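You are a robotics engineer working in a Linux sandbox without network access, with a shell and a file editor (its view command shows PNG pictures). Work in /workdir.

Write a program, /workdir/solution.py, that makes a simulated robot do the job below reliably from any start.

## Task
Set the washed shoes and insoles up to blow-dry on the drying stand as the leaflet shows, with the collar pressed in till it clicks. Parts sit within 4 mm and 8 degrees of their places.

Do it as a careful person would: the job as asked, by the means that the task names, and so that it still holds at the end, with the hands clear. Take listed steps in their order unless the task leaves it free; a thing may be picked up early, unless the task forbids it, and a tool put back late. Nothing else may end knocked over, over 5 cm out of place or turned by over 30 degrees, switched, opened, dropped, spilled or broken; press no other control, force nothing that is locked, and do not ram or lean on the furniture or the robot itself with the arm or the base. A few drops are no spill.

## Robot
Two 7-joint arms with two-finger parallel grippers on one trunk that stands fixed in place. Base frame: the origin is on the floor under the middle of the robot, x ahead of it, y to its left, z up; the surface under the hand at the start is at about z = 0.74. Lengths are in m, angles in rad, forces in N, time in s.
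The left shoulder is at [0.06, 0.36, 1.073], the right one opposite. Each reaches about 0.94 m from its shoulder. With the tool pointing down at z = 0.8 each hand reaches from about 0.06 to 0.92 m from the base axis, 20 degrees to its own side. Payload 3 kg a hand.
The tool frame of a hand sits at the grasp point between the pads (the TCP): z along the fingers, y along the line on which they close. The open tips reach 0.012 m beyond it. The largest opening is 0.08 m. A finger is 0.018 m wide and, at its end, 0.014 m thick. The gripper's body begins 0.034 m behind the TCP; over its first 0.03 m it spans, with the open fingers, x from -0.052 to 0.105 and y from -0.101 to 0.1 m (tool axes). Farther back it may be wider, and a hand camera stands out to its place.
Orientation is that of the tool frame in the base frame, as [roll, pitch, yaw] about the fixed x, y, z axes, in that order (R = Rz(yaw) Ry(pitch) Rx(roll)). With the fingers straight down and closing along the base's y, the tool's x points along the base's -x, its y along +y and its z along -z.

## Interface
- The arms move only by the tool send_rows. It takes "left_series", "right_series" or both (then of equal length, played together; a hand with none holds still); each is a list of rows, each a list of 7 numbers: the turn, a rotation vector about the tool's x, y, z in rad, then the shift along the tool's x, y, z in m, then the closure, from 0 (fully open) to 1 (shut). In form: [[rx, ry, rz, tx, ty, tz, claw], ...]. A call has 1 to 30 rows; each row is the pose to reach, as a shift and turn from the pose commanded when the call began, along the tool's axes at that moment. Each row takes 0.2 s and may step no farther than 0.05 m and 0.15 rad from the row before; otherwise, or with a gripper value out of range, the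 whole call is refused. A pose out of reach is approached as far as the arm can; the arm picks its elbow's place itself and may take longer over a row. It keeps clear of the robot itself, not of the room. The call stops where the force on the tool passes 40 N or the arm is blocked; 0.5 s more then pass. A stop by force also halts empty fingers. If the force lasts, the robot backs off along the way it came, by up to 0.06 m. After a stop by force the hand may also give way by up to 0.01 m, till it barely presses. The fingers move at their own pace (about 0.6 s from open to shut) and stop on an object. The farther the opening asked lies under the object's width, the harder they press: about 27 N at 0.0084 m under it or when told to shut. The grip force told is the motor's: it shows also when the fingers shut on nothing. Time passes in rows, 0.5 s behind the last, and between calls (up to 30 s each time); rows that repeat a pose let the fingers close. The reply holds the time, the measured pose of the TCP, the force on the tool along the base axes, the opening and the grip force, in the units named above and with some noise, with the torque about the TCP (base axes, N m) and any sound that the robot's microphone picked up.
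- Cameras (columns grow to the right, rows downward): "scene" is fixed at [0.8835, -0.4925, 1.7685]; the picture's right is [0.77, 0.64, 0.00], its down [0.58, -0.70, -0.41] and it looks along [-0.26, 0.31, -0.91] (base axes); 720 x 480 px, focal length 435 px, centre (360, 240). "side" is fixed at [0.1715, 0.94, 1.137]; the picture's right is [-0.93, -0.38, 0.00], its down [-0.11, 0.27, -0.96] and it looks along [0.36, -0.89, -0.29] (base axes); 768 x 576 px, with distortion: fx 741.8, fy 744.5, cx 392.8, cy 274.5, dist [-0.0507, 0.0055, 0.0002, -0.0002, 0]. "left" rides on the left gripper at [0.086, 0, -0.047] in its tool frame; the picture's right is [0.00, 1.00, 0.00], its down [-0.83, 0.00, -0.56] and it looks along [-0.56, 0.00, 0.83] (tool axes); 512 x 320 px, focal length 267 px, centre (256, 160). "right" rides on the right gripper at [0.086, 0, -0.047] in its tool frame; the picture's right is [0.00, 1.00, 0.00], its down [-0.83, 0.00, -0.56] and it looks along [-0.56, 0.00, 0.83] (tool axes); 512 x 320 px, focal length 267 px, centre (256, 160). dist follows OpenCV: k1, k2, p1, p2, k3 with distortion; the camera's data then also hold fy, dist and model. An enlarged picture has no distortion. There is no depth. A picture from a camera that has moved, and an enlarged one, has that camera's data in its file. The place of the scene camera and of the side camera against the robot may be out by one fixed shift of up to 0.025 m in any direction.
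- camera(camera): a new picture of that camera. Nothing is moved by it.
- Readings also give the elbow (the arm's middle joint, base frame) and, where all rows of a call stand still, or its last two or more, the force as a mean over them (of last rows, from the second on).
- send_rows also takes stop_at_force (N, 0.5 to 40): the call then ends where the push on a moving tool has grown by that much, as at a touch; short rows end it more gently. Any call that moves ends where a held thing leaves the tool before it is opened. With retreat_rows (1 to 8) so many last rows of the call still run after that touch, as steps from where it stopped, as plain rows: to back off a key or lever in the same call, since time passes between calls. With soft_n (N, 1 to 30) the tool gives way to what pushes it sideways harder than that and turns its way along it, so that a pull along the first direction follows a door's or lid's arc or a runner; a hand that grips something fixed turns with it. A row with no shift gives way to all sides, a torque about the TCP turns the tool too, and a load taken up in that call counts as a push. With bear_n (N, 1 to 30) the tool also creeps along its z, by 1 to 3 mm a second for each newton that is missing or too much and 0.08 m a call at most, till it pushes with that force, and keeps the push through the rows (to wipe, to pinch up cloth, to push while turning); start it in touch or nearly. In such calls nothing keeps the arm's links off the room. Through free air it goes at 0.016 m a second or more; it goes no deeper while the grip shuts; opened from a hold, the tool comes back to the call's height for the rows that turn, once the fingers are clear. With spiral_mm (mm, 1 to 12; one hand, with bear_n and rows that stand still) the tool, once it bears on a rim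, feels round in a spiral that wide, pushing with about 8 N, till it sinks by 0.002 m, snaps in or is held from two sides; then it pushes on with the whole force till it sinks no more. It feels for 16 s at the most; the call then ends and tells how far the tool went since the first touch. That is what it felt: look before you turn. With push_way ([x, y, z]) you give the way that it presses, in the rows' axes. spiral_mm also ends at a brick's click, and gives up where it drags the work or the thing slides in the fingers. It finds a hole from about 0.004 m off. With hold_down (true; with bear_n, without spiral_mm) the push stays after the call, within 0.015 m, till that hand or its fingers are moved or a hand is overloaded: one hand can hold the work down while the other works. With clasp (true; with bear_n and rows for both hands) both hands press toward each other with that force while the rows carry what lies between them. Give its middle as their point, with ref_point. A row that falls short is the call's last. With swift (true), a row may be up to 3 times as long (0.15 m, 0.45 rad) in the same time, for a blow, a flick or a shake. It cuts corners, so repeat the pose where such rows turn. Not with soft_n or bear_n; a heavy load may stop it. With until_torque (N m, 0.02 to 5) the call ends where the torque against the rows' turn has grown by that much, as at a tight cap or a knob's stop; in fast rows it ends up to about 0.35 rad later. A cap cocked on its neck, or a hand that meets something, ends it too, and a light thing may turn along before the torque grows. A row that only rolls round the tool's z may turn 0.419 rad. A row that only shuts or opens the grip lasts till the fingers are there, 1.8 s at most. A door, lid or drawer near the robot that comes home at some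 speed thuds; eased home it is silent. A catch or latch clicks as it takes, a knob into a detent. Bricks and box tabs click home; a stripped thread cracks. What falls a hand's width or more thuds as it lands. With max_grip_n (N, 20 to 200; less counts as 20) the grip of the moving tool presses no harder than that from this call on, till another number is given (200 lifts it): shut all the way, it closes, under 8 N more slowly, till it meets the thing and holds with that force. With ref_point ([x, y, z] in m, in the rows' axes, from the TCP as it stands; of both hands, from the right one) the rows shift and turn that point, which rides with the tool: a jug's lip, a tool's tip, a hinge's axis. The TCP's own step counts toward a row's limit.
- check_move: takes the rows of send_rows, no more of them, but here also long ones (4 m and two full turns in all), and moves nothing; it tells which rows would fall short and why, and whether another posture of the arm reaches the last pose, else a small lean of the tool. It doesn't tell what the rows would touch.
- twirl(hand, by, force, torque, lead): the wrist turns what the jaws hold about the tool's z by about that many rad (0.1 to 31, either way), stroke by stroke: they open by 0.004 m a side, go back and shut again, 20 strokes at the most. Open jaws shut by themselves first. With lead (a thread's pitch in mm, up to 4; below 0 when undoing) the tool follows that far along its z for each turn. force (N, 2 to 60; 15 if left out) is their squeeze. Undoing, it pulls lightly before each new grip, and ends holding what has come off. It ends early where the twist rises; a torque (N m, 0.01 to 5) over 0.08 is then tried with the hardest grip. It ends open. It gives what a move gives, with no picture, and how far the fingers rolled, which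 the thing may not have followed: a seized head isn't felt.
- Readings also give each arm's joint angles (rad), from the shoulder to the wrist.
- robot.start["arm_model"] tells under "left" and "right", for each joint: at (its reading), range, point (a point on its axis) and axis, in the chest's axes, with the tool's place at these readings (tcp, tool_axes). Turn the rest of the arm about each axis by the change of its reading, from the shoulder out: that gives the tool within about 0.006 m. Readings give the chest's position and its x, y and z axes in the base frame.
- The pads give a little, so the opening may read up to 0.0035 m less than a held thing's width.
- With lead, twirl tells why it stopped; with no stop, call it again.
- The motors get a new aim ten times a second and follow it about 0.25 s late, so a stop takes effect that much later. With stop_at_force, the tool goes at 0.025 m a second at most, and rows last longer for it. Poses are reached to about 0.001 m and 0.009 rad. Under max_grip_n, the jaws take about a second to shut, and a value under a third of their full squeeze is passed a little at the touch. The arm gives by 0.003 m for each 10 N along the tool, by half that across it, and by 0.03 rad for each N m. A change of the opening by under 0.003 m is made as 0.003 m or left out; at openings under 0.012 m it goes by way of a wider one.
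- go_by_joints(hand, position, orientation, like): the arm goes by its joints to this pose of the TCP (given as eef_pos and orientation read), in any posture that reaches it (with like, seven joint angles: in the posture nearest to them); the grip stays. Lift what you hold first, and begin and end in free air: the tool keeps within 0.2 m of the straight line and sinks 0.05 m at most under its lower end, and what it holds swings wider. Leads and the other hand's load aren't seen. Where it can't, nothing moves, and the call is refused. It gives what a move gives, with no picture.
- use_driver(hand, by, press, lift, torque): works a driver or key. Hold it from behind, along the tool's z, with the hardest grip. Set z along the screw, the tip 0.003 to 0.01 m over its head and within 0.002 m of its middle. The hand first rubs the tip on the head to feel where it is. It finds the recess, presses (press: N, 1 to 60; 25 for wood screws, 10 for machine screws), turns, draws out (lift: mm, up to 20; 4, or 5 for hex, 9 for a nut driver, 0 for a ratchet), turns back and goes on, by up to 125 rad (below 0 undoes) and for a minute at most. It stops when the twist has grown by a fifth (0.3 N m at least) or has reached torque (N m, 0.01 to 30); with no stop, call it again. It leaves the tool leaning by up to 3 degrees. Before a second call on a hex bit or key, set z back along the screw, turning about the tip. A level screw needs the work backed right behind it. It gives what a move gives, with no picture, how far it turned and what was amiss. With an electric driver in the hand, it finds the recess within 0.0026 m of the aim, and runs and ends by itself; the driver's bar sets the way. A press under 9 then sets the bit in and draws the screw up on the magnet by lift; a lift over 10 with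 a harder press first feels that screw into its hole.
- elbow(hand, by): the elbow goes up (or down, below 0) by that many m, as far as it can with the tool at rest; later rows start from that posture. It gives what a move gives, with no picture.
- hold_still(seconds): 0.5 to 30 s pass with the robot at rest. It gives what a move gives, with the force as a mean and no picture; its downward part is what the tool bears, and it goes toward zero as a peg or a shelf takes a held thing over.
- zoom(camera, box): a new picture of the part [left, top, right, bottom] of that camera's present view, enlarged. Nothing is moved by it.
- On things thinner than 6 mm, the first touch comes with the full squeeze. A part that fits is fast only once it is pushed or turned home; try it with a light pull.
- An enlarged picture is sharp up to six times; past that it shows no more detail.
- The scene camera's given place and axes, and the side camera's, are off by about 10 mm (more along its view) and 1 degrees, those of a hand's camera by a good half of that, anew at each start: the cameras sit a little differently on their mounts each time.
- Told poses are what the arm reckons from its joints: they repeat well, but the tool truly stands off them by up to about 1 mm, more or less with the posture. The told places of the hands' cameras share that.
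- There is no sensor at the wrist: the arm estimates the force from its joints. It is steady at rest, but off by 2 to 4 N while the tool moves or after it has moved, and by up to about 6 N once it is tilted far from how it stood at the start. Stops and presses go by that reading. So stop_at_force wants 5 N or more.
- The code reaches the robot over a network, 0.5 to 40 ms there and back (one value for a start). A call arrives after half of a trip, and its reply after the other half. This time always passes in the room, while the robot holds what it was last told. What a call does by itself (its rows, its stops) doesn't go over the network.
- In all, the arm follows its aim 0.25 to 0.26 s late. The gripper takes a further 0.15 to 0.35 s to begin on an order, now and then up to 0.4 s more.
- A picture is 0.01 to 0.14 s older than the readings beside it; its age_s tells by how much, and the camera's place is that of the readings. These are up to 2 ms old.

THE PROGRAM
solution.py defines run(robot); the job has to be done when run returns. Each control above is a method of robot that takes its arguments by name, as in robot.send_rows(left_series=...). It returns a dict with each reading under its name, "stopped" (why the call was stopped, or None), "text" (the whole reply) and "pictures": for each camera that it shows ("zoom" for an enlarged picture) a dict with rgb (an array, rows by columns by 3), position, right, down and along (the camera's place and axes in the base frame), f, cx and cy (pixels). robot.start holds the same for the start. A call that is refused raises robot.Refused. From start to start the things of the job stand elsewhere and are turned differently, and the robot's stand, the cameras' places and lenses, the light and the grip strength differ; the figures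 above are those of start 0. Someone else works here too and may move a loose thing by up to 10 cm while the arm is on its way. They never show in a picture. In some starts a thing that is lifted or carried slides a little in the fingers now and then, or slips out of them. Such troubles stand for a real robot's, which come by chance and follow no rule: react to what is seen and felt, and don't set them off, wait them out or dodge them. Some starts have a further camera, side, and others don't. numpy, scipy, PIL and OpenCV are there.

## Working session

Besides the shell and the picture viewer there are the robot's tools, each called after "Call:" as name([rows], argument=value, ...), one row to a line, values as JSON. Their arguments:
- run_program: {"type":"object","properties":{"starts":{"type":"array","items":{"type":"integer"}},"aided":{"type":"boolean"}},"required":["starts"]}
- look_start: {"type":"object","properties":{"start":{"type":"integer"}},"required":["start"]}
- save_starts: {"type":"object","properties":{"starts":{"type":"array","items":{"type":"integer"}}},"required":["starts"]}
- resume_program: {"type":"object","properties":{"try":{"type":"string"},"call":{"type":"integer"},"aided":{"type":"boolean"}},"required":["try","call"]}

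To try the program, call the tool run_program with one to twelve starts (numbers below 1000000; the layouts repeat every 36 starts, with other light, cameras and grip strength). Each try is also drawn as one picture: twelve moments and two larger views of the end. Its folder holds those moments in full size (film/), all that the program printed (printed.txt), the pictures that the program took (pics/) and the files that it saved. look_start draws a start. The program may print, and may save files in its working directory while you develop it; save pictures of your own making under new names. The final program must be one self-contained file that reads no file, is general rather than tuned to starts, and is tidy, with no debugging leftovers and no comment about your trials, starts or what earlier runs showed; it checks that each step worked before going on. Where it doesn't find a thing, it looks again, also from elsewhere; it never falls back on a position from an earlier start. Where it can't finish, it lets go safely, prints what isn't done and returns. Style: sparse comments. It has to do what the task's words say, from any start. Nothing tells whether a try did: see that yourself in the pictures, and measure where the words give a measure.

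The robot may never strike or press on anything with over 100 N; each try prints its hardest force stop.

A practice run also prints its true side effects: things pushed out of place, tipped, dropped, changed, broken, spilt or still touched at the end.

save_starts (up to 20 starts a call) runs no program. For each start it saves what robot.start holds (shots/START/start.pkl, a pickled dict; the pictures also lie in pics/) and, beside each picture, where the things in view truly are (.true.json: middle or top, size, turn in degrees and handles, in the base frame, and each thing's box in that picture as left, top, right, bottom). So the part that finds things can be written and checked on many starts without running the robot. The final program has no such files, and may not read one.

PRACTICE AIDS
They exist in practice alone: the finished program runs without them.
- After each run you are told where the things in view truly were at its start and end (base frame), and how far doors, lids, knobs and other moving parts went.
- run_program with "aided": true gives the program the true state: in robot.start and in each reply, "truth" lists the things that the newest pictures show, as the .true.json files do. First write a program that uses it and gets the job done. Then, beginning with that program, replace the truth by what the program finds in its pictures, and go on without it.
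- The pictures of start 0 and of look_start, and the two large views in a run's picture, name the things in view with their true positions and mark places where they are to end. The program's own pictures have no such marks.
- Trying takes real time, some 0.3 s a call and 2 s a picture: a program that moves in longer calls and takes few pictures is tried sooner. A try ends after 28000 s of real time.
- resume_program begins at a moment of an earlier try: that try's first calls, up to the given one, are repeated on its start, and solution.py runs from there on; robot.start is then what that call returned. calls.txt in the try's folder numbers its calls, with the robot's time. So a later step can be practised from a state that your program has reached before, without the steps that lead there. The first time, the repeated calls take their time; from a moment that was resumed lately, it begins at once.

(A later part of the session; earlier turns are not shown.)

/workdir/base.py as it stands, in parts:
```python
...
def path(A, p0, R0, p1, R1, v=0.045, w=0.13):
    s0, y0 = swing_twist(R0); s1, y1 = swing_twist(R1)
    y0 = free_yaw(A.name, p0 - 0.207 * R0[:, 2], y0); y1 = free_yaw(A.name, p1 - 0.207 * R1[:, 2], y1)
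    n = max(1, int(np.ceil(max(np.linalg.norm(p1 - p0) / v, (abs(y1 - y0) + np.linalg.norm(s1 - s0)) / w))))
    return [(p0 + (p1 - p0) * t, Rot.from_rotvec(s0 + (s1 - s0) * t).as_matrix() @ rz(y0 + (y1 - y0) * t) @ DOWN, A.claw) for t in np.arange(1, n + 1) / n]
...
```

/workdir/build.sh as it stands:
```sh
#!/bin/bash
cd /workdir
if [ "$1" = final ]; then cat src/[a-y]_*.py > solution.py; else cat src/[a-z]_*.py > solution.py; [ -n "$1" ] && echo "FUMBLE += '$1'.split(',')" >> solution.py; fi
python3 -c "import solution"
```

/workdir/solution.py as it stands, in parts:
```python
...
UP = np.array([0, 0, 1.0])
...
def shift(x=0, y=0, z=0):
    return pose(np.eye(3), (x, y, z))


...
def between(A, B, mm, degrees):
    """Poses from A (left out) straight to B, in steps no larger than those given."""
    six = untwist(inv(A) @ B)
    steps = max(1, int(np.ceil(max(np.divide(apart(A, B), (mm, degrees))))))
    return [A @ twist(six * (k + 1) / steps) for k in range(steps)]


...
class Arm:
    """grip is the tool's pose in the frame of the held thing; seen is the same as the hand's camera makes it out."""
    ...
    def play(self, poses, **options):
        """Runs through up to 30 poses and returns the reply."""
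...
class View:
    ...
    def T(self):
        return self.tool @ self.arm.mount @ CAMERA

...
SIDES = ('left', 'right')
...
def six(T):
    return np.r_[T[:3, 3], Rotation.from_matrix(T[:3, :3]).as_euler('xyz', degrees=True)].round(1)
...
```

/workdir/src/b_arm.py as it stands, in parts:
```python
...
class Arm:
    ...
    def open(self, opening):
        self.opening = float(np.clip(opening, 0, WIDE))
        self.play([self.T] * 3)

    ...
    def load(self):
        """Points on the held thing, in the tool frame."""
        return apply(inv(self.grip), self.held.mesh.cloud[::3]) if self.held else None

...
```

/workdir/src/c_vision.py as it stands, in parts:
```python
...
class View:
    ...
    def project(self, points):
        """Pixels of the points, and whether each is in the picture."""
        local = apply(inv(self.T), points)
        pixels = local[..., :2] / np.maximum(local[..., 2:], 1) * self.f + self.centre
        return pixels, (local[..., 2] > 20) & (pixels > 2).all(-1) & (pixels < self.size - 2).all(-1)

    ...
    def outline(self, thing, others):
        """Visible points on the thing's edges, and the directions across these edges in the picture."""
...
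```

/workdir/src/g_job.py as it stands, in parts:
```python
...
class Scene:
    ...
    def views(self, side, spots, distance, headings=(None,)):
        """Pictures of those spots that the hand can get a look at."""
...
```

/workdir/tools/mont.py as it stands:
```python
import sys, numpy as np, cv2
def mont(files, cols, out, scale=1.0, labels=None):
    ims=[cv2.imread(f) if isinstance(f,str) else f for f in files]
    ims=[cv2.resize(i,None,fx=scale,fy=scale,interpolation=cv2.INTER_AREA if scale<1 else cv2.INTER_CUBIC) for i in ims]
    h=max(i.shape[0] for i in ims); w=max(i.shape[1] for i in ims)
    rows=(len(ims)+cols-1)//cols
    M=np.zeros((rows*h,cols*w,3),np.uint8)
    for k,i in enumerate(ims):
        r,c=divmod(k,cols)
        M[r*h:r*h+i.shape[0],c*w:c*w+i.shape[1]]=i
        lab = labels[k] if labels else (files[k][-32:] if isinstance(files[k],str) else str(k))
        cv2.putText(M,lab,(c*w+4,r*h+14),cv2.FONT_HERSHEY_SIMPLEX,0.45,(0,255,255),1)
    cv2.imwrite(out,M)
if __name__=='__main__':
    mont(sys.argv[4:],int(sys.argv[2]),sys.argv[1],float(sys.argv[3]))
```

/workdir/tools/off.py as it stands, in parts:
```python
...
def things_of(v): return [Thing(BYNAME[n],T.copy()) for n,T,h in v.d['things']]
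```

Call:
resume_program(try="029_start12", call=366)

```text
start 12: the program ran to its end; ended at 472 s after 11 calls; force stops 0; side effects: none; picture: runs/034_start12/film.png
truly, at the start (base frame, m): drying stand middle [0.765, 0.013, 0.761], turned -85.0 degrees; washed green shoe middle [0.459, 0.228, 0.774], turned -28.0 degrees; washed insole middle [0.814, 0.31, 0.782], turned -90.0 degrees; pipe joiner middle [0.574, 0.115, 0.771], turned -91.0 degrees; air spout middle [0.592, -0.325, 0.768], turned -48.0 degrees; washed green shoe middle [0.643, 0.312, 0.774], turned -89.0 degrees; washed insole middle [0.854, 0.309, 0.782], turned -90.0 degrees; pipe joiner middle [0.63, -0.233, 0.771], turned 101.0 degrees; air spout middle [0.487, -0.419, 0.768], turned -57.0 degrees; scent cartridge middle [0.749, -0.208, 0.751], turned -77.0 degrees; travel hair dryer middle [0.532, -0.104, 0.761], turned -150.0 degrees; dryer collar middle [0.728, -0.367, 0.76], turned 41.0 degrees; wooden insole holder middle [0.835, 0.31, 0.76], turned -90.0 degrees; wooden dryer holder middle [0.838, -0.24, 0.758], turned -90.0 degrees
truly, at the end (base frame, m): drying stand middle [0.765, 0.013, 0.761], turned -85.0 degrees; washed green shoe middle [0.805, 0.078, 0.786], turned -85.0 degrees; washed insole middle [0.86, 0.084, 0.784], turned -85.0 degrees; pipe joiner middle [0.815, -0.05, 0.789], turned -111.0 degrees; air spout middle [0.813, -0.011, 0.823], turned -86.0 degrees; washed green shoe middle [0.717, 0.069, 0.786], turned -84.0 degrees; washed insole middle [0.657, 0.064, 0.784], turned -85.0 degrees; pipe joiner middle [0.728, -0.057, 0.789], turned 106.0 degrees; air spout middle [0.725, -0.018, 0.822], turned -85.0 degrees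; travel hair dryer middle [0.532, -0.104, 0.761], turned -150.0 degrees; dryer collar middle [0.777, -0.118, 0.794], turned 81.0 degrees; wooden dryer holder middle [0.838, -0.24, 0.758], turned -90.0 degrees; leaflet middle [1.011, -0.048, 0.873], turned -88.0 degrees; wooden insole holder middle [0.831, 0.31, 0.76], turned -91.0 degrees
[ 777.5 -117.8   65.  -179.9    0.1 -100.4] [-2.2  1.9 -1.1]
bear [ 777.4 -117.4   63.5  179.9    0.1 -100.4] [-15.5  -2.9  24.5] 55.599999999999994 460.0 [-0.35, 0.39, 0.3] None ['heard: snap']
still [ 777.4 -117.3   63.5  179.9    0.2 -100.4] [-15.4  -3.1  24.4] 55.599999999999994 461.5 [-0.31, 0.39, 0.3] None []
open [ 777.4 -117.4   63.5  179.9    0.2 -100.4] [-2.8  1.7 -0.9] 67.5 463.6 [-0.27, -0.06, 0.32] None []
still [ 777.4 -117.3   63.5  179.9    0.2 -100.4] [-2.8  1.7 -0.9] 67.5 465.1 [-0.27, -0.06, 0.32] None []
down [ 778.9 -117.4   55.  -179.9    0.2 -100.4] [-3.9  1.  14.5] 67.2 466.3 [-0.34, 0.23, -0.02] None []
up [ 778.9 -117.4   55.  -179.9    0.2 -100.4] [-1.9  2.4  6.7] 67.2 467.2 [-0.29, 0.1, -0.02] None []
up [ 777.5 -117.8   55.   179.9    0.2 -100.3] [-2.1  3.1 -1.3] 67.5 468.1 [-0.17, 0.04, 0.04] None []
up [ 777.7 -118.    60.3  179.9    0.2 -100.4] [-2.3  1.3 -2.7] 67.5 469.0 [-0.12, 0.07, -0.08] None []
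up [ 777.6 -117.9   64.8  179.9    0.2 -100.4] [-1.4  1.4 -2.5] 67.5 469.9 [-0.16, -0.08, -0.03] None []
up [ 777.6 -118.1   70.5  179.9    0.2 -100.4] [-1.8  0.2 -2.6] 67.5 470.8 [-0.13, 0.16, -0.2] None []
up [ 777.4 -117.9   74.9  179.9    0.2 -100.4] [-1.5  0.9 -2.3] 67.5 471.7 [-0.39, 0.11, -0.18] None []
```

```bash
cd /workdir && awk -F'[][ ]' '$2>=105 && $2<=260' runs/029_start21/log.txt | grep -vE "base shown|fit stand|unwind|regrip| fit (spout|joiner|insole|collar|cartridge|dryer)" | cut -c1-170 | head -50
```

```text
[107 165s]  fit shoe 1 q 0.92 [ 313.4  277.1   -0.     0.     0.  -149.7] moved 1.2 0.0
[109 166s]  fit shoe 1 q 0.97 [ 313.4  276.9   -0.     0.    -0.  -149.8] moved 0.2 0.1
[115 175s]   open right 0 -> gap 52.0 F [ 0.  -0.2 -1.4] q [1.03 0.9  0.18 1.45 0.01 1.   0.63]
[116 175s]  grip shoe q 0.92 delta [ 1.  -0.  -1.7 -0.2  0.5 -0.3]
[116 175s] PUT [576.7 119.2  12.    0.   -0.  -92.9] tool [576.  105.1  51.7  -0.   15.   87.1] F [ 0.  -0.2 -1.4]
[119 181s]   rows {} F [-1.3 -0.1  0.9] gap 0.0 STOP stopped in row 8 (right hand): the held thing left the tool; the commanded pose is now the measured one []
[119 181s] MISHAP the shoe slipped out of the fingers
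[123 189s] TRUTH off washed green shoe 58.9 [606. 123.  50.] -104.0 78
[130 198s]  fit shoe 3 q 0.58 [664.6 117.   12.    0.   -0.  -93.2] moved 1.1 0.3
[130 198s] find shoe 0.97 [ 574.5  130.7   42.5  -76.8    2.3 -103.3]
[140 216s] find shoe 0.96 [ 574.4  130.9   42.2  -77.1    2.4 -103.4]
[140 216s] plan shoe 50.2 1 Handover
[143 226s] TAKE left shoe grasp [-50.   0.  18.  90.   0. -15.] opening 43 tool [ 603.   175.3   48.3   13.2  -12.3 -106.8]
[146 231s]  fit shoe 1 q 0.72 [ 574.7  130.8   42.2  -77.1    2.4 -103.7] moved 0.4 0.3
[148 232s]  fit shoe 1 q 0.67 [ 574.9  129.9   42.2  -77.1    2.4 -103.4] moved 0.9 0.3
[153 238s]   rows {'stop_at_force': 9} F [ 0.8 -0.4  0.7] gap 0.043 STOP stopped in row 9 (left hand): FORCE []
[153 238s] MISHAP the hand met something on its way to the shoe
[161 250s]  fit shoe 3 q 0.58 [665.3 115.4  12.    0.   -0.  -93.5] moved 1.0 0.1
[161 250s] find shoe 0.45 [ 615.9    0.     0.     0.     0.  -159.1]
[161 250s] find shoe 0.47 [ 627.4   28.8   -0.    -0.     0.  -133.3]
[194 309s] find shoe 1.04 [ 574.2  130.7   43.5  -82.6    2.1 -107.5]
[207 334s] find shoe 0.58 [ 577.   119.8   39.7  -71.4   -0.2 -111.1]
[207 334s] find shoe 0.58 [626.1  49.2   0.    0.   -0.   69.8]
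[219 354s]  fit shoe 3 q 0.73 [664.1 113.9  12.    0.   -0.  -92.9] moved 1.6 0.5
[219 354s] find shoe 0.94 [ 569.5  128.9   42.3  -85.9   -0.2 -103.5]
[227 367s] find shoe 0.6 [ 571.   126.7   49.3  -82.   -11.3 -109.4]
[227 367s] find shoe 0.99 [ 573.6  131.    43.8  -82.5    2.  -107.7]
[227 367s] plan shoe inf 0 []
[227 367s] MISHAP there is no way to bring the shoe to its place
[237 385s]  fit shoe 3 q 0.58 [665.1 115.2  12.    0.   -0.  -93.3] moved 1.3 0.4
[237 385s] find shoe 0.49 [ 646.    35.4   81.2 -159.5  -28.6  162. ]
[237 385s] find shoe 0.47 [ 618.5    0.     0.     0.     0.  -156.8]
```

```bash
cd /workdir && grep -E "MISHAP|plan|TAKE|PUT" runs/029_start21/log.txt | awk -F'[][ ]' '$2>=200 && $2<=800' | cut -c1-150; ./py tools/mont.py tmp/m.jpg 3 0.6 runs/029_start21/fit_{146,148}_shoe.jpg $(ls runs/029_start21/fit_[567]*_shoe.jpg | head -10)
```

```text
[227 367s] plan shoe inf 0 []
[227 367s] MISHAP there is no way to bring the shoe to its place
[587 985s] plan shoe 50.1 1 Handover
[587 985s] TAKE left shoe grasp [-50.   0.  18. -90.   0. 150.] opening 43 tool [599.2 176.5  43.7  -5.4  30.7  74.3]
[598 1002s] MISHAP the hand met something on its way to the shoe
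[693 1174s] plan shoe inf 0 []
[693 1174s] MISHAP there is no way to bring the shoe to its place
[715 1212s] plan shoe 76.2 1 Handover
[718 1222s] TAKE left shoe grasp [-50.   0.  18. -90.   0. 150.] opening 43 tool [601.1 171.5  46.    2.2  27.7  76.4]
[749 1271s] plan shoe 14.5 1 InHand
[749 1271s] PUT [576.8 120.2  12.    0.   -0.  -92.9] tool [577.9 106.7  51.5  -1.2   0.3  87.9] F [-2.6  0.8 -0.2]
[767 1292s] plan shoe 16.8 1 Stop
[767 1292s] TAKE right shoe grasp [ 14.   0.  40. -10.   0. 180.] opening 71.5 tool [575.6 103.3  52.  -10.    0.   87.7]
[778 1305s] PUT [576.9 120.2  12.    0.   -0.  -92.9] tool [576.3 106.2  51.7 -10.    0.   87.1] F [-1.7  1.5 -0.3]
[790 1315s] plan insole 17.1 1 Stop
[793 1327s] TAKE left insole grasp [-15.   0.  34.   0.   0.   0.] opening 20 tool [766.9 374.5  44.   -3.    0.  -88.1]
```

View /workdir/tmp/m.jpg

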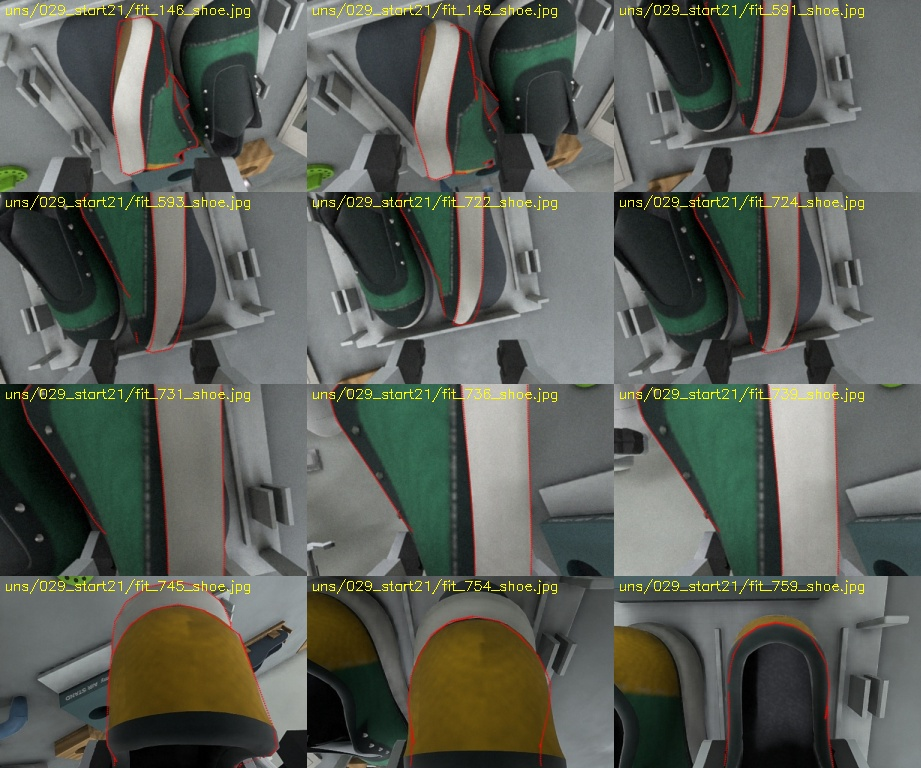

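```bash
cd /workdir && ls start0/pics shots | head -30; python3 -c "
import json
d=json.load(open('shots/0/pics/000_scene.true.json')) if __import__('os').path.exists('shots/0/pics/000_scene.true.json') else None
print(json.dumps(d)[:2500])"
```

```text
shots:
0
1
10
11
12
13
14
15
16
17
18
19
2
20
21
22
23
3
4
5
6
7
8
9

start0/pics:
000_left.json
000_left.png
000_right.json
{"time_s": 0.0, "things": [{"name": "drying stand", "centre": [0.454, 0.006, 0.761], "size": [0.34, 0.23, 0.042], "yaw": 167.0, "tilt": 0, "foot_top_z": [0.74, 0.782], "box": [339, 118, 428, 245]}, {"name": "washed green shoe", "centre": [0.485, 0.389, 0.774], "size": [0.185, 0.067, 0.068], "yaw": 102.0, "tilt": 0, "foot_top_z": [0.74, 0.808], "box": [428, 67, 465, 121]}, {"name": "washed insole", "centre": [0.673, 0.359, 0.782], "size": [0.164, 0.004, 0.063], "yaw": -83.0, "tilt": 3, "foot_top_z": [0.75, 0.813], "box": [484, 113, 510, 150]}, {"name": "pipe joiner", "centre": [0.561, -0.199, 0.771], "size": [0.029, 0.029, 0.062], "yaw": 19.0, "tilt": 0, "foot_top_z": [0.74, 0.802], "box": [329, 240, 341, 257]}, {"name": "air spout", "centre": [0.573, -0.433, 0.768], "size": [0.103, 0.028, 0.057], "yaw": -80.0, "tilt": 0, "foot_top_z": [0.74, 0.797], "box": [257, 303, 288, 346]}, {"name": "washed green shoe", "centre": [0.514, 0.221, 0.774], "size": [0.185, 0.067, 0.068], "yaw": 5.0, "tilt": 0, "foot_top_z": [0.74, 0.808], "box": [393, 119, 450, 159]}, {"name": "washed insole", "centre": [0.712, 0.363, 0.782], "size": [0.164, 0.004, 0.063], "yaw": -83.0, "tilt": 3, "foot_top_z": [0.75, 0.813], "box": [497, 119, 523, 157]}, {"name": "pipe joiner", "centre": [0.362, -0.224, 0.771], "size": [0.029, 0.029, 0.062], "yaw": -17.0, "tilt": 0, "foot_top_z": [0.74, 0.802], "box": [266, 201, 278, 219]}, {"name":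 "air spout", "centre": [0.717, -0.106, 0.768], "size": [0.103, 0.028, 0.057], "yaw": -76.0, "tilt": 0, "foot_top_z": [0.74, 0.797], "box": [395, 241, 419, 282]}, {"name": "scent cartridge", "centre": [0.513, -0.264, 0.751], "size": [0.044, 0.044, 0.023], "yaw": -13.0, "tilt": 0, "foot_top_z": [0.74, 0.763], "box": [296, 251, 313, 268]}, {"name": "travel hair dryer", "centre": [0.813, -0.38, 0.761], "size": [0.141, 0.056, 0.14], "yaw": 40.0, "tilt": 85, "foot_top_z": [0.72, 0.803], "box": [334, 341, 399, 409]}, {"name": "dryer collar", "centre": [0.733, -0.447, 0.76], "size": [0.056, 0.056, 0.04], "yaw": 90.0, "tilt": 0, "foot_top_z": [0.74, 0.78], "box": [306, 360, 332, 389]}, {"name": "wooden dryer holder", "centre": [0.738, -0.24, 0.758], "size": [0.09, 0.09, 0.036], "yaw": -90.0, "tilt": 0, "foot_top_z": [0.74, 0.776], "box": [353, 279, 407, 335]}, {"name": "wooden insole holder", "centre": [0.694, 0.361, 0.76], "size": [0.2, 0.064, 0.04], "yaw": -83.0, "tilt": 0, "foot_top_z": [0.74, 0.78], "box": [474, 109, 526, 173]}, {"name": "leaflet", "centre": [0.894
```

View /workdir/start0/pics/000_scene.png

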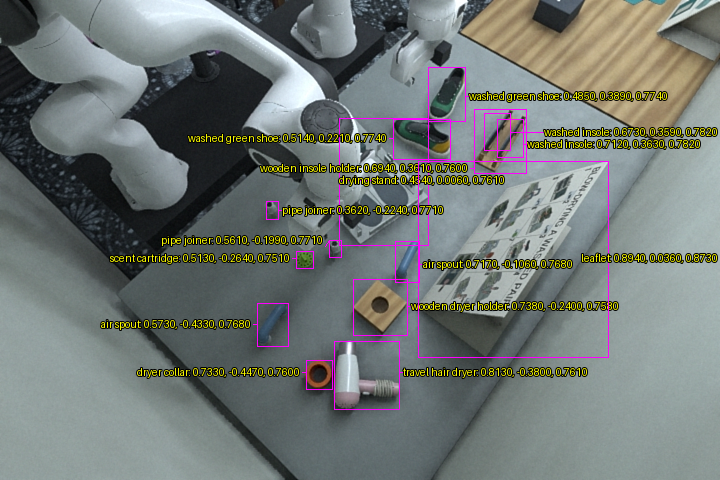

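```bash
cd /workdir && grep -E "TAKE|touch:|put:|'bear_n'" runs/029_start22/log.txt | cut -c1-130 | sed -n 11,34p; grep "TRUE spout\|TRUE joiner" runs/029_start*/log.txt | cut -d' ' -f1,4- | cut -c10-90 | head -50
```

```text
[184 246s] touch: left 0.2
[184 246s] put: left 0.2
[192 256s] TAKE right joiner grasp [ 0.  0. 53.  0.  0.  0.] opening 38 tool [ 581.8 -386.    53.     0.     0.    36.3]
[216 284s] touch: left 0.3
[217 286s]   rows {'bear_n': 10} F [-1.1 -0.7  9.7] gap 0.0191 STOP  []
[217 286s] put: left 0.2
[221 290s] TAKE right joiner grasp [   0.    0.   53.    0.    0. -180.] opening 38 tool [ 478.5 -269.5   53.     0.     0.    -0.
[247 318s] touch: left 24.2
[249 320s]   rows {'bear_n': 9, 'soft_n': 5} F [-1.3  1.9  1.6] gap 0.0191 STOP  []
[250 322s]   rows {'bear_n': 10} F [-1.8  1.2  8.1] gap 0.0191 STOP  []
[250 322s] put: left 0.4
[257 334s] TAKE left spout grasp [17.  0. 47.  0.  0.  0.] opening 40 tool [ 414.2 -112.5   47.    -0.     0.   -78. ]
[285 370s] touch: left -0.1
[286 372s]   rows {'bear_n': 10} F [ 1.3 -0.4  9.6] gap 0.0207 STOP  []
[286 372s] put: left -0.3
[292 382s] TAKE right spout grasp [ 17.    0.   47.  -10.3  14.8 177.3] opening 40 tool [ 781.9 -108.4   47.   -10.3   14.8   95. 
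[320 416s] touch: left -0.4
[321 418s]   rows {'bear_n': 10} F [ 1.1 -0.8  9.8] gap 0.0202 STOP  []
[321 418s] put: left -0.9
[328 431s] TAKE left cartridge grasp [ 0.  0. 22.  0.  0.  0.] opening 21.8 tool [ 427.7 -193.2   22.     0.     0.   -99.9]
[355 461s] touch: left 0.2
[355 461s] put: left 0.2
[362 472s] TAKE right collar grasp [ 0.  0. 30.  0.  0.  0.] opening 74 tool [ 835.8 -271.1   30.     0.     0.    29. ]
[388 502s] touch: left 1.1
start12/log.txt:[798 joiner [-1.6  0.   0. ] 0 3
start12/log.txt:[798 joiner [-1.  -0.7  0. ] 0 3
start12/log.txt:[798 spout [-3.1  0.5 -2.5] -1.0 4
start12/log.txt:[798 spout [-3.4  0.8 -2.5] -3.0 4
start13/log.txt:[491 joiner [-0.9 -0.5  0. ] 0 3
start13/log.txt:[491 joiner [-0.2 -0.9  0. ] 0 2
start13/log.txt:[491 spout [-3.4  1.4 -2.5] -2.0 4
start13/log.txt:[491 spout [-2.  -1.1 -2.5] 1.0 4
start14/log.txt:[615 joiner [-1.9 -0.1  0. ] 0 3
start14/log.txt:[615 joiner [-0.9 -0.4  0. ] 0 3
start14/log.txt:[615 spout [-3.3 -1.4 -2.5] 1.0 4
start14/log.txt:[615 spout [-2.5 -0.8 -2.5] 1.0 4
start15/log.txt:[884 joiner [-137.1  292.7  -18. ] 0 0
start15/log.txt:[884 joiner [-137.1  204.7  -18. ] 0 0
start15/log.txt:[884 spout [-197.   221.5  -56.5] 31.0 0
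start15/log.txt:[884 spout [-197.   133.5  -56.5] 31.0 0
start16/log.txt:[531 joiner [-0.9 -0.3 -0. ] 0 3
start16/log.txt:[531 joiner [-1.5 -1.  -0. ] 0 3
start16/log.txt:[531 spout [-2.7  2.3 -2.5] -3.0 4
start16/log.txt:[531 spout [-3.2  0.5 -2.5] -2.0 4
start17/log.txt:[582 joiner [-1.6 -0.6  0. ] 0 2
start17/log.txt:[582 joiner [-1.2 -0.4  0. ] 0 3
start17/log.txt:[582 spout [-3.1 -0.6 -2.5] 1.0 4
start17/log.txt:[582 spout [-2.7  0.5 -2.5] -2.0 4
start18/log.txt:[533 joiner [-1.2 -0.8  0. ] 0 2
start18/log.txt:[533 joiner [-0.7 -0.8  0. ] 0 2
start18/log.txt:[533 spout [-2.7  1.5 -2.5] -3.0 4
start18/log.txt:[533 spout [-2.2  0.5 -2.5] -1.0 4
start19/log.txt:[621 joiner [-0.1 -0.1  0. ] 0 2
start19/log.txt:[621 joiner [ 0.2 -0.2  0. ] 0 2
start19/log.txt:[621 spout [-2.4  0.3 -2.5] -1.0 4
start19/log.txt:[621 spout [-1.8 -0.7 -2.5] 1.0 4
start20/log.txt:[488 joiner [-0.2 -0.6  0. ] 0 3
start20/log.txt:[488 joiner [-0.6  0.5  0. ] 0 2
start20/log.txt:[488 spout [-2.7 -0.5 -2.5] 0.0 4
start20/log.txt:[488 spout [-2.   2.6 -2.5] -4.0 4
start21/log.txt:[1313 joiner [-0.6  0.5  0. ] 0 3
start21/log.txt:[1313 joiner [-0.2  0.6  0. ] 0 3
start21/log.txt:[1313 spout [-2.1 -0.6 -2.5] 2.0 4
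start21/log.txt:[1313 spout [-2.8  1.5 -2.5] -1.0 4
start22/log.txt:[474 joiner [-1.  1.  0.] 0 2
start22/log.txt:[474 joiner [-1.  1.  0.] 0 3
start22/log.txt:[474 spout [-2.4  0.  -2.5] 1.0 4
start22/log.txt:[474 spout [-3.4  0.  -2.5] 2.0 4
start23/log.txt:[531 joiner [-0.7  0.8  0. ] 0 2
start23/log.txt:[531 joiner [-1.2  0.8  0. ] 0 2
start23/log.txt:[531 spout [-2.2 -0.5 -2.5] 1.0 4
start23/log.txt:[531 spout [-2.6  2.5 -2.5] -3.0 4
```

```bash
cd /workdir && ./build.sh && cat >> solution.py <<'EOF'

def run(robot):
    arms = [Arm(robot, s) for s in SIDES]; arms[0].partner, arms[1].partner = arms[1], arms[0]
    arm = min(arms, key=lambda a: a.T[2, 3]); arm.opening = 0
    def show(r, tag):
        print(tag, six(arm.T), arm.force, arm.gap, r['stopped'], [l for l in r['text'].split('\n') if not l.startswith(('left', 'right', 'time', 'chest', 'truth'))])
    print(six(arm.T), arm.force)
    for f in (10, 20, 30):
        show(arm.play([arm.T] * 12, bear_n=f, push_way=(-UP @ arm.T[:3, :3]).tolist()), 'bear %d' % f)
    show(arm.play(between(arm.T, shift(z=25) @ arm.T, 2, 6)), 'up')
    r = robot.hold_still(seconds=1); print(r[arm.side + '_contact_force'])
EOF
```

```text
(no output)
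```

Call:
resume_program(try="029_start22", call=216)

```text
start 22: the program ran to its end; ended at 297 s after 5 calls; force stops 0; side effects: air joiner1 is still touched; picture: runs/035_start22/film.png
truly, at the start (base frame, m): drying stand middle [0.627, 0.02, 0.761], turned -90.0 degrees; washed green shoe middle [0.417, 0.279, 0.774], turned -109.0 degrees; washed insole middle [0.739, 0.336, 0.782], turned -95.0 degrees; pipe joiner middle [0.478, -0.269, 0.772], turned -118.0 degrees; air spout middle [0.779, -0.092, 0.768], turned -82.0 degrees; washed green shoe middle [0.639, 0.34, 0.774], turned -105.0 degrees; washed insole middle [0.779, 0.332, 0.782], turned -95.0 degrees; pipe joiner middle [0.582, -0.386, 0.771], turned 61.0 degrees; air spout middle [0.411, -0.096, 0.768], turned -78.0 degrees; scent cartridge middle [0.428, -0.193, 0.751], turned 80.0 degrees; travel hair dryer middle [0.462, -0.33, 0.761], turned -23.0 degrees; dryer collar middle [0.835, -0.271, 0.76], turned 100.0 degrees; wooden dryer holder middle [0.738, -0.24, 0.758], turned -90.0 degrees; wooden insole holder middle [0.76, 0.334, 0.76], turned -95.0 degrees; leaflet middle [0.922, 0.011, 0.873], turned -90.0 degrees
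truly, at the end (base frame, m): drying stand middle [0.627, 0.02, 0.761], turned -90.0 degrees; washed green shoe middle [0.672, 0.08, 0.786], turned -90.0 degrees; washed insole middle [0.523, 0.078, 0.784], turned -90.0 degrees; pipe joiner middle [0.478, -0.269, 0.772], turned -118.0 degrees; air spout middle [0.779, -0.092, 0.768], turned -82.0 degrees; washed green shoe middle [0.584, 0.082, 0.786], turned -90.0 degrees; washed insole middle [0.731, 0.082, 0.784], turned -90.0 degrees; pipe joiner middle [0.671, -0.048, 0.798], turned 100.0 degrees; air spout middle [0.411, -0.096, 0.768], turned -78.0 degrees; scent cartridge middle [0.428, -0.193, 0.751], turned 80.0 degrees; travel hair dryer middle [0.462, -0.33, 0.761], turned -23.0 degrees; dryer collar middle [0.835, -0.271, 0.76], turned 100.0 degrees; wooden dryer holder middle [0.738, -0.24, 0.758], turned -90.0 degrees; leaflet middle [0.922, 0.011, 0.873], turned -90.0 degrees; wooden insole holder middle [0.76, 0.334, 0.76], turned -95.0 degrees
[ 672.   -46.8   71.8 -179.8    0.3 -104.9] [-1.2 -0.9  6.2]
bear 10 [ 672.   -46.8   71.7 -179.7    0.4 -104.9] [-1.  -0.7  9.7] 19.099999999999998 None []
bear 20 [ 672.3  -46.3   71.6 -179.7    0.4 -104.9] [-5.4 -3.1 19.5] 19.099999999999998 None []
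bear 30 [ 672.6  -46.1   71.3 -179.5    0.6 -104.9] [-8.1 -4.3 29.8] 19.099999999999998 None []
up [ 671.8  -47.    80.4 -179.8    0.3 -104.9] [ 1.4  0.1 -2.3] 19.099999999999998 None []
[1.6, 0.2, -2.4]
```

Call:
resume_program(try="029_start22", call=285)

```text
start 22: the program ran to its end; ended at 383 s after 5 calls; force stops 0; side effects: air spout1 is still touched; picture: runs/036_start22/film.png
truly, at the start (base frame, m): drying stand middle [0.627, 0.02, 0.761], turned -90.0 degrees; washed green shoe middle [0.417, 0.279, 0.774], turned -109.0 degrees; washed insole middle [0.739, 0.336, 0.782], turned -95.0 degrees; pipe joiner middle [0.478, -0.269, 0.772], turned -118.0 degrees; air spout middle [0.779, -0.092, 0.768], turned -82.0 degrees; washed green shoe middle [0.639, 0.34, 0.774], turned -105.0 degrees; washed insole middle [0.779, 0.332, 0.782], turned -95.0 degrees; pipe joiner middle [0.582, -0.386, 0.771], turned 61.0 degrees; air spout middle [0.411, -0.096, 0.768], turned -78.0 degrees; scent cartridge middle [0.428, -0.193, 0.751], turned 80.0 degrees; travel hair dryer middle [0.462, -0.33, 0.761], turned -23.0 degrees; dryer collar middle [0.835, -0.271, 0.76], turned 100.0 degrees; wooden dryer holder middle [0.738, -0.24, 0.758], turned -90.0 degrees; wooden insole holder middle [0.76, 0.334, 0.76], turned -95.0 degrees; leaflet middle [0.922, 0.011, 0.873], turned -90.0 degrees
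truly, at the end (base frame, m): drying stand middle [0.627, 0.02, 0.761], turned -90.0 degrees; washed green shoe middle [0.672, 0.08, 0.786], turned -90.0 degrees; washed insole middle [0.523, 0.078, 0.784], turned -90.0 degrees; pipe joiner middle [0.584, -0.048, 0.789], turned -43.0 degrees; air spout middle [0.779, -0.092, 0.768], turned -82.0 degrees; washed green shoe middle [0.584, 0.082, 0.786], turned -90.0 degrees; washed insole middle [0.731, 0.082, 0.784], turned -90.0 degrees; pipe joiner middle [0.671, -0.048, 0.795], turned 100.0 degrees; air spout middle [0.671, -0.01, 0.831], turned -90.0 degrees; scent cartridge middle [0.428, -0.193, 0.751], turned 80.0 degrees; travel hair dryer middle [0.462, -0.33, 0.761], turned -23.0 degrees; dryer collar middle [0.835, -0.271, 0.76], turned 100.0 degrees; wooden dryer holder middle [0.738, -0.24, 0.758], turned -90.0 degrees; leaflet middle [0.922, 0.011, 0.873], turned -90.0 degrees; wooden insole holder middle [0.76, 0.334, 0.76], turned -95.0 degrees
[672.3 -27.1 102.6 179.9   0.3  90.2] [-0.8  0.5  1.5]
bear 10 [672.5 -27.3 102.4 180.    0.2  90.2] [ 1.1 -0.4  9.6] 20.7 None []
bear 20 [673.4 -27.6 102.1 179.7   0.4  90.2] [-0.7  1.9 18.9] 20.7 None []
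bear 30 [674.6 -27.8 101.9 179.4   0.6  90.1] [-3.1  3.9 31.2] 20.7 None []
up [672.5 -27.1 109.1 179.8  -0.1  90.3] [ 2.2 -0.1 -0.9] 20.7 None []
[2.0, -0.4, -0.1]
```

```bash
cd /workdir && for d in runs/029*; do echo "$(basename $d): $(awk '/TAKE/{k=$5; g=$0} /placed/{if(k=="spout") {sub(/.*placed /,""); sub(/truth-est.*/,""); printf "%s | ", $0}} /END spout/{sub(/.*END spout/,""); printf "E%s ", $0} /TRUE spout/{printf " T%s", $(NF-1)}' $d/log.txt | tr -s ' ')"; done
```

```text
029_start12: [-0.2 0.6 0. -0. -0. -0.4] [0.6 0.4] | [-0.7 0.4 0. -0. -0. -0.3] [0.8 0.3] | [-1.2 1.3 0.1 -0.1 -0. -1.5] [1.8 1.5] | E [1.3 1. ] E [2. 2.9] T-1.0 T-3.0
029_start13: [-0.3 0.6 0. -0. -0. -0.1] [0.6 0.1] | [ 0. -0.2 -0. 0. -0. 0.2] [0.2 0.2] | E [1.2 1.7] E [1.1 1.1] T-2.0 T1.0
029_start14: [-0.6 0.5 0. 0. -0. 0.1] [0.8 0.1] | [-0.7 -0.2 0.1 0. -0. 0.7] [0.8 0.7] | E [1.4 2. ] E [0.7 1.2] T1.0 T1.0
029_start15: E None E None T31.0 T31.0
029_start16: [-0.1 0.4 0. -0. -0. -0.4] [0.4 0.4] | [-0. 0.1 0. -0. -0. -0.1] [0.1 0.1] | E [1.8 3. ] E [0.6 2.1] T-3.0 T-2.0
029_start17: [-0.8 0.5 0.1 -0. -0. -0.4] [1. 0.4] | [-0.2 0.2 0. 0. -0. 0.2] [0.2 0.2] | E [0.8 1.7] E [1.6 1.5] T1.0 T-2.0
029_start18: [-0.3 0.5 0. -0. -0. -0.3] [0.6 0.3] | [-0.3 0.8 0. -0.1 -0. -0.9] [0.9 0.9] | E [2.3 2.9] E [1.5 0.8] T-3.0 T-1.0
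029_start19: [ 0.4 -0. -0. 0. -0. 0.6] [0.4 0.6] | [ 0.6 0.2 -0. -0. -0. -0.1] [0.6 0.1] | E [1.2 0.8] E [0.7 1.8] T-1.0 T1.0
029_start20: [ 0.2 0.9 -0. -0. -0. -0.3] [1. 0.3] | [ 0.3 -0.8 -0. 0.1 -0. 1.1] [0.9 1.1] | E [1.1 1.2] E [2.6 3.3] T0.0 T-4.0
029_start21: [-0.3 0.6 0. -0. -0. -0.3] [0.6 0.3] | [-0.9 0.4 0.1 0. -0. 0.1] [1. 0.1] | [-0.6 0.4 0. 0. -0. 0.1] [0.7 0.1] | E [1.1 1.9] E [1.6 1.3] T2.0 T-1.0
029_start22: [-0.8 0.2 0.1 0. -0. 0.2] [0.8 0.2] | [ 0.1 0.3 -0. -0. -0. -0.1] [0.3 0.1] | E [1.2 1.3] E [0.7 2. ] T1.0 T2.0
029_start23: [-0.4 0.6 0. -0. -0. -0.5] [0.8 0.5] | [-0.2 0.1 0. -0. -0. -0. ] [0.2 0. ] | E [1.7 0.8] E [2.3 3.1] T1.0 T-3.0
```

```bash
cd /workdir && cat > tmp/sy.py <<'EOF'
import pickle,sys,numpy as np
for run in sys.argv[1:]:
    D=pickle.load(open(f'runs/{run}/views.pkl','rb')); seq={}
    sy=[t['yaw'] for d in D for t in d['truth'] or [] if t['name']=='drying stand'][-1]
    for d in D:
        for t in d['truth'] or []:
            if t['name']=='air spout' and 0.81<t['centre'][2]<0.826:
                k=next((k for k in seq if np.hypot(k[0]-t['centre'][0],k[1]-t['centre'][1])<0.02),tuple(t['centre'][:2]))
                s=seq.setdefault(k,[]); y=int(t['yaw']-sy)
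                if not s or s[-1][1]!=y: s.append((d['n'],y))
    print(run,list(seq.values()))
EOF
./py tmp/sy.py 029_start{12,13,16,18,20,23}; grep -E "TAKE|put:" runs/029_start20/log.txt | cut -c1-50 | tail -12
```

```text
029_start12 [[(280, 0), (311, -1), (414, -2), (430, -3), (529, -4), (612, -5), (659, -4), (672, -2), (772, -3)], [(311, 0), (664, -1)]]
029_start13 [[(319, 0), (353, -1), (478, -2)], [(353, 0), (478, 1)]]
029_start16 [[(357, 0), (390, -1), (484, -2), (517, -3)], [(390, 0), (484, -1), (503, -2)]]
029_start18 [[(316, -1)], [(349, -1), (420, -2), (505, -3)]]
029_start20 [[(311, 0), (351, -2), (450, -3), (474, -4)], [(351, 1), (421, 0)]]
029_start23 [[(312, 0), (344, -1), (467, -2), (506, -3)], [(344, 0), (467, 1)]]
[281 371s] TAKE right spout grasp [  17.    0.   4
[308 404s] put: left -0.5
[316 417s] TAKE left spout grasp [17.  0. 47. 10. 
[348 472s] put: left -0.8
[352 476s] TAKE left cartridge grasp [ 0.  0. 22. 
[379 509s] put: left -0.1
[387 522s] TAKE right collar grasp [ 0.  0. 30.  0
[418 563s] put: left 0.0
[422 568s] TAKE right dryer grasp [  0.   0. 112. 
[447 598s] put: left 1.6
[451 602s] TAKE right dryer grasp [  0.   0. 112. 
[471 622s] put: left 2.2
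```

```bash
cd /workdir && f() { awk -F'[][ ]' -v a=$2 -v b=$3 '$2>=a && $2<=b' runs/$1/log.txt | grep -vE "base shown|fit stand|unwind|regrip| fit (spout|joiner|shoe|collar|cartridge|dryer)" | cut -c1-160; echo; }; f 029_start16 225 262 | head -16; f 029_start19 140 190 | head -24; f 029_start23 135 165 | head -24
```

```text
[225 325s]   open left 11 -> gap 10.6 F [ 1.  -1.  -0.5] q [ 0.67  1.35  0.32  0.66 -0.56  1.   -2.24]
[229 328s]  fit insole 2 q 0.60 [ 693.  -217.1   12.1   -3.7   -0.1  173.4] moved 2.9 4.1
[229 328s]  fit insole 2 q 0.70 [ 695.7 -211.5   12.1   -7.3   -0.1  172.1] moved 2.4 3.9
[229 328s] placed [-2.4 -8.7  0.1 -7.3 -0.1 -3.2] [2.9 8. ] truth-est [2.  2.7 1.3] tilt 3/7
[229 328s] plan insole 24.4 1 Stop
[234 342s] TAKE right insole grasp [-15.   0.  34.   0.  15. 180.] opening 11 tool [ 710.4 -214.8   46.     3.1   15.    -7.1]
[237 348s]  fit insole 1 q 0.77 [ 695.9 -210.4   12.1   -8.5   -0.1  172.3] moved 1.1 1.1
[239 348s]  fit insole 1 q 0.79 [ 695.8 -210.5   12.1   -8.5   -0.1  172.5] moved 0.2 0.2
[244 354s]   rows {'stop_at_force': 9} F [-1.4  0.1  3.5] gap 0.0112 STOP stopped in row 8 (right hand): FORCE []
[244 354s] MISHAP the hand met something on its way to the insole
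[249 362s] TRUTH off washed insole 204.9 [ 693. -218.   44.] 175.0 3
[256 371s]  fit insole 3 q 0.95 [711.3 -16.3  12.    4.9  -0.  175. ] moved 0.3 0.2
[256 371s] find insole 1.53 [ 692.9 -218.9   12.     2.2   -0.   175. ]

[141 206s] across 1 0.89 [-0.4 -0.   1.4  0.  -0.4 -0. ] truth-est [ 0.1 -0.2 -0.8] tilt 3/3
[147 210s] across 1 0.87 [-0.5 -0.   0.1  0.  -0.1 -0. ] truth-est [ 0.3 -0.3 -0.2] tilt 3/3
[151 215s]   rows {'stop_at_force': 7} F [1.5 0.7 2. ] gap 0.0036 STOP stopped in row 9 (left hand): FORCE []
[151 215s] touch: left 1.5
[151 215s] put: left 1.5
[152 217s]   open left 11 -> gap 10.4 F [1.3 0.6 1.9] q [ 0.31  0.87  0.19  1.44 -0.07  1.1   0.18]
[156 219s]  fit insole 2 q 0.37 [621.6  65.   11.8   2.4  -0.1 -15.2] moved 2.6 3.2
[156 219s]  fit insole 2 q 0.48 [623.6  70.5  11.8   5.1  -0.2 -14. ] moved 0.8 3.0
[156 219s]  fit insole 2 q 0.70 [624.3  72.   11.8   2.9  -0.1 -15.9] moved 6.5 0.9
[156 219s] placed [ 0.1 10.1 -0.2  2.9 -0.1  1.4] [3.4 3.3] truth-est [ 1.2 -6.4  1.3] tilt 5/3
[156 219s] plan insole 15.5 1 Stop
[159 230s] TAKE left insole grasp [-15.   0.  34.   0. -15.   0.] opening 20 tool [609.9  76.1  45.8   0.  -15.  -15.9]
[161 233s]  fit insole 1 q 0.83 [624.6  73.   11.8   3.7  -0.1 -17.4] moved 1.0 1.7
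[161 233s]  fit insole 1 q 0.91 [622.   64.2  12.   -1.9  -0.1 -16.8] moved 4.2 5.6
[163 234s]  fit insole 1 q 0.90 [621.4  62.2  12.   -4.5  -0.1 -17.3] moved 2.1 2.7
[163 234s] plan insole inf 0 []
[163 234s] MISHAP there is no way to bring the insole to its place
[174 251s]  fit insole rack 3 q 0.17 [ 915.3  271.3    0.    -0.    -0.  -107. ] moved 0.4 0.3
[174 251s] find insole rack 1.53 [860.7 243.5  -0.    0.   -0.  -80.1]
[174 251s] find insole 0.82 [881.8 243.3  10.    3.6  -0.  -79.9]
[186 270s] find insole rack 1.55 [860.8 243.7   0.    0.   -0.  -80.1]

[138 204s] across 1 0.93 [ 1.1  0.   0.4 -0.  -0.4 -0. ] truth-est [-0.1  0.4 -0.4] tilt 6/6
[144 207s] across 1 0.94 [-0.1  0.  -0.6 -0.  -0.2 -0. ] truth-est [-0.3  0.8  0.2] tilt 6/6
[148 211s]   rows {'stop_at_force': 7} F [ 1.5  0.8 -0.4] gap 0.0035 STOP stopped in row 5 (left hand): FORCE []
[148 211s] touch: left 20.7
[150 211s] across 1 0.91 [ 0.   0.   0.2 -0.  -0.  -0. ] truth-est [ 0.2  0.  -0.8] tilt 6/6
[151 213s]   rows {'bear_n': 9, 'soft_n': 5} F [-0.8  3.  10.2] gap 0.0035 STOP  []
[151 213s] bear: left 19.4 off [ 0.   0.8  0.  -0.  -0.7 -0.4]
[152 214s] MISHAP the insole does not go down into its place
[152 214s] plan insole 21.7 1 InHand
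[155 221s] PUT [719.7 185.2  12.1  -6.   -0.  -88.7] tool [723.1 201.3  45.8  -6.    0.6 -88.8] F [-0.1 -1.2 -0.8]
[163 230s] across 1 0.92 [-0.4  0.   0.2 -0.  -0.2 -0. ] truth-est [ 0.1  0.5 -0.2] tilt 6/6
```

```bash
cd /workdir && grep -E "rack|TRUTH off|TAKE .* insole|plan insole" runs/029_start19/log.txt | cut -c1-150 | head -24; cat > tmp/iv.py <<'EOF'
from tools.off import *
import sys
run,a,b=sys.argv[1],int(sys.argv[2]),int(sys.argv[3])
arms,V=load(run,lambda d:a<=d['n']<=b)
ims=[]
for v in V:
    im=cv2.convertScaleAbs(v.rgb[...,::-1],alpha=1.3).copy(); th=things_of(v)
    for t in th:
        if t.kind.name==sys.argv[4]:
            for u in v.project(v.outline(t,[o for o in th if o is not t])[0])[0][::3]: cv2.circle(im,tuple(int(x) for x in (u-0.5)*16),10,(0,0,255),-1,cv2.LINE_AA,4)
    cv2.putText(im,str(v.d['n']),(5,20),0,0.6,(0,255,255),1); ims.append(cv2.resize(im,(512,320)))
while len(ims)%3: ims.append(0*ims[0])
cv2.imwrite('tmp/m.jpg',np.vstack([np.hstack(ims[k:k+3]) for k in range(0,len(ims),3)]))
EOF
./py tmp/iv.py 029_start19 153 163 insole
```

```text
[28 42s] find insole rack 1.25 [ 918.9  270.6    0.     0.    -0.  -104.2]
[117 167s] plan insole 34.9 1 Stop
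[120 175s] TAKE left insole grasp [30.  0. 48.  0. 15.  0.] opening 20 tool [ 886.7  247.6   57.2   12.4   14.7 -100.7]
[139 206s] TRUTH off washed insole 62.7 [879. 243.  42.] -80.0 3
[139 206s] TRUTH off wooden insole holder 65.1 [860. 244.  20.] -80.0 0
[156 219s] plan insole 15.5 1 Stop
[159 230s] TAKE left insole grasp [-15.   0.  34.   0. -15.   0.] opening 20 tool [609.9  76.1  45.8   0.  -15.  -15.9]
[163 234s] plan insole inf 0 []
[174 251s]  fit insole rack 3 q 0.17 [ 915.3  271.3    0.    -0.    -0.  -107. ] moved 0.4 0.3
[174 251s] find insole rack 1.53 [860.7 243.5  -0.    0.   -0.  -80.1]
[186 270s] find insole rack 1.55 [860.8 243.7   0.    0.   -0.  -80.1]
[221 330s] plan insole 19.5 1 Stop
[225 346s] TAKE right insole grasp [-15.   0.  34.   0.  15. 180.] opening 11 tool [609.5  66.6  46.    3.1  15.  163.3]
[255 379s] plan insole 21.7 1 Stop
[260 391s] TAKE left insole grasp [-15.   0.  34.   0. -15.   0.] opening 20 tool [876.7 258.1  43.9   6.2 -14.9 -81.5]
[298 435s] plan insole 18.7 1 Stop
[303 452s] TAKE right insole grasp [30.  0. 48.  0. 15.  0.] opening 20 tool [ 590.  -144.4   59.9    3.1   15.   -17.1]
[306 457s] plan insole 15.9 1 Stop
[308 465s] TAKE left insole grasp [-15.   0.  34.   0. -15.   0.] opening 20 tool [ 544.6 -138.8   46.1   -0.   -15.   -19.5]
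[314 475s] plan insole 18.5 1 Stop
[318 489s] TAKE right insole grasp [30.  0. 48.  0. 15.  0.] opening 20 tool [ 590.3 -144.5   60.2    3.1   15.   -17.2]
```

View /workdir/tmp/m.jpg

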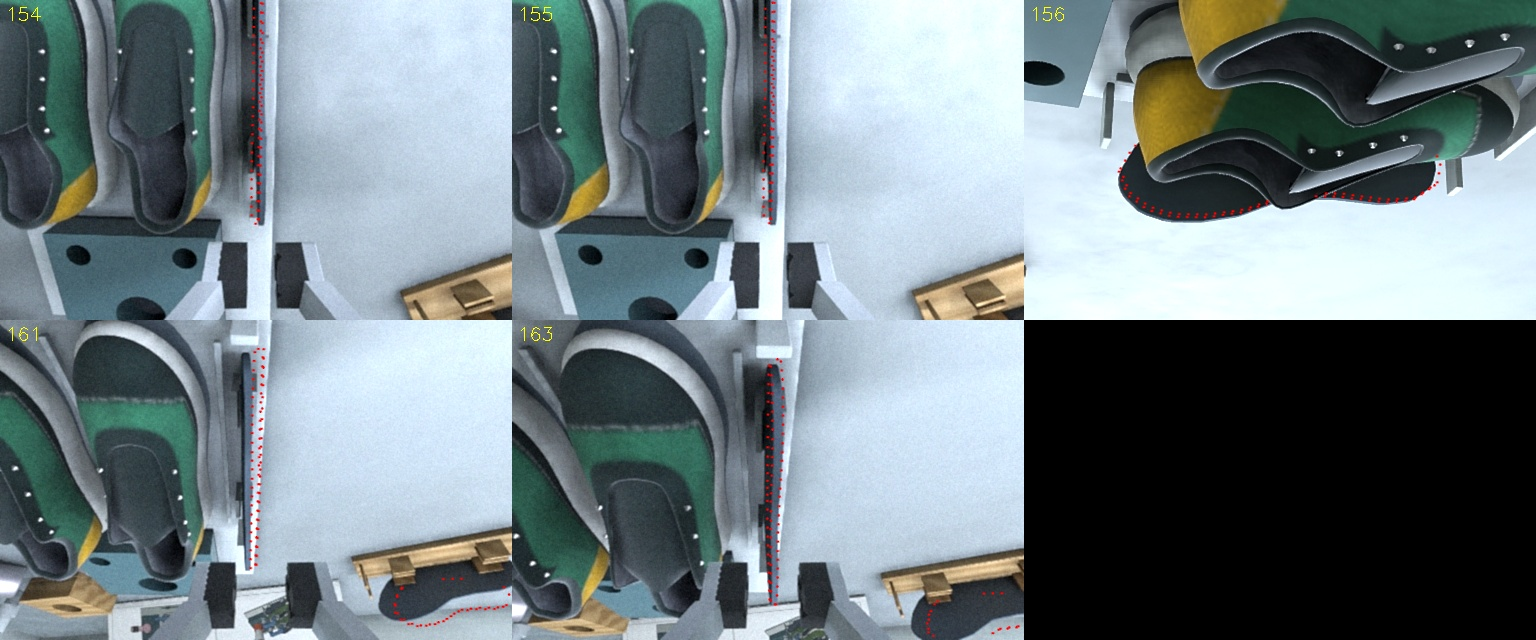

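```bash
cd /workdir && awk -F'[][ ]' '$2>=117 && $2<=140' runs/029_start19/log.txt | grep -vE "base shown|fit stand|unwind|regrip" | cut -c1-170; ls runs/029_start19 | grep -v fit_; cat > tmp/ty.py <<'EOF'
import pickle,sys,numpy as np
D=pickle.load(open(f'runs/{sys.argv[1]}/views.pkl','rb')); last=None
for d in D:
    for t in d['truth'] or []:
        if t['name']==sys.argv[2] and (t['centre'],t['yaw'])!=last: last=t['centre'],t['yaw']; print(d['n'],*last,t['tilt'])
EOF
./py tmp/ty.py 029_start19 "wooden insole holder"; ./py tmp/iv.py 029_start19 120 140 "insole rack"
```

```text
[117 167s]  fit shoe 1 q 0.87 [575.1 -76.3  12.   -0.   -0.  -17.3] moved 1.6 0.3
[117 167s] placed [-1.6  0.1  0.   0.   0.   0.3] [1.6 0.3] truth-est [1.3 0.8 0.5] tilt 0/0
[117 167s] plan insole 34.9 1 Stop
[120 175s] TAKE left insole grasp [30.  0. 48.  0. 15.  0.] opening 20 tool [ 886.7  247.6   57.2   12.4   14.7 -100.7]
[123 182s]  fit insole 1 q 0.99 [ 900.5  275.2   10.     3.5   -0.  -104.2] moved 1.2 1.2
[125 183s]  fit insole 1 q 0.99 [ 900.4  275.2   10.     3.5   -0.  -104.2] moved 0.0 0.0
[131 191s]   open left 0 -> gap 3.6 F [0.1 1.1 2. ] q [ 0.1   1.27  0.16  0.79 -0.52  0.91 -1.37]
[132 191s]  grip insole q 1.00 delta [ 0.  -0.1 -0.  -0.  -0.  -0. ]
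[132 191s] PUT [620.5  62.3  12.   -3.   -0.  -17.6] tool [649.8  55.7  59.9  -3.1  15.  -18.4] F [0.1 1.1 2. ]
[139 206s] TRUTH off washed insole 62.7 [879. 243.  42.] -80.0 3
[139 206s] TRUTH off wooden insole holder 65.1 [860. 244.  20.] -80.0 0
calls.txt
film
film.png
log.txt
pics
printed.txt
solution.py
views.pkl
8 [0.919, 0.27, 0.76] -104.0 0
132 [0.919, 0.271, 0.763] -104.0 6
139 [0.86, 0.244, 0.76] -80.0 0
336 [0.861, 0.244, 0.76] -80.0 0
```

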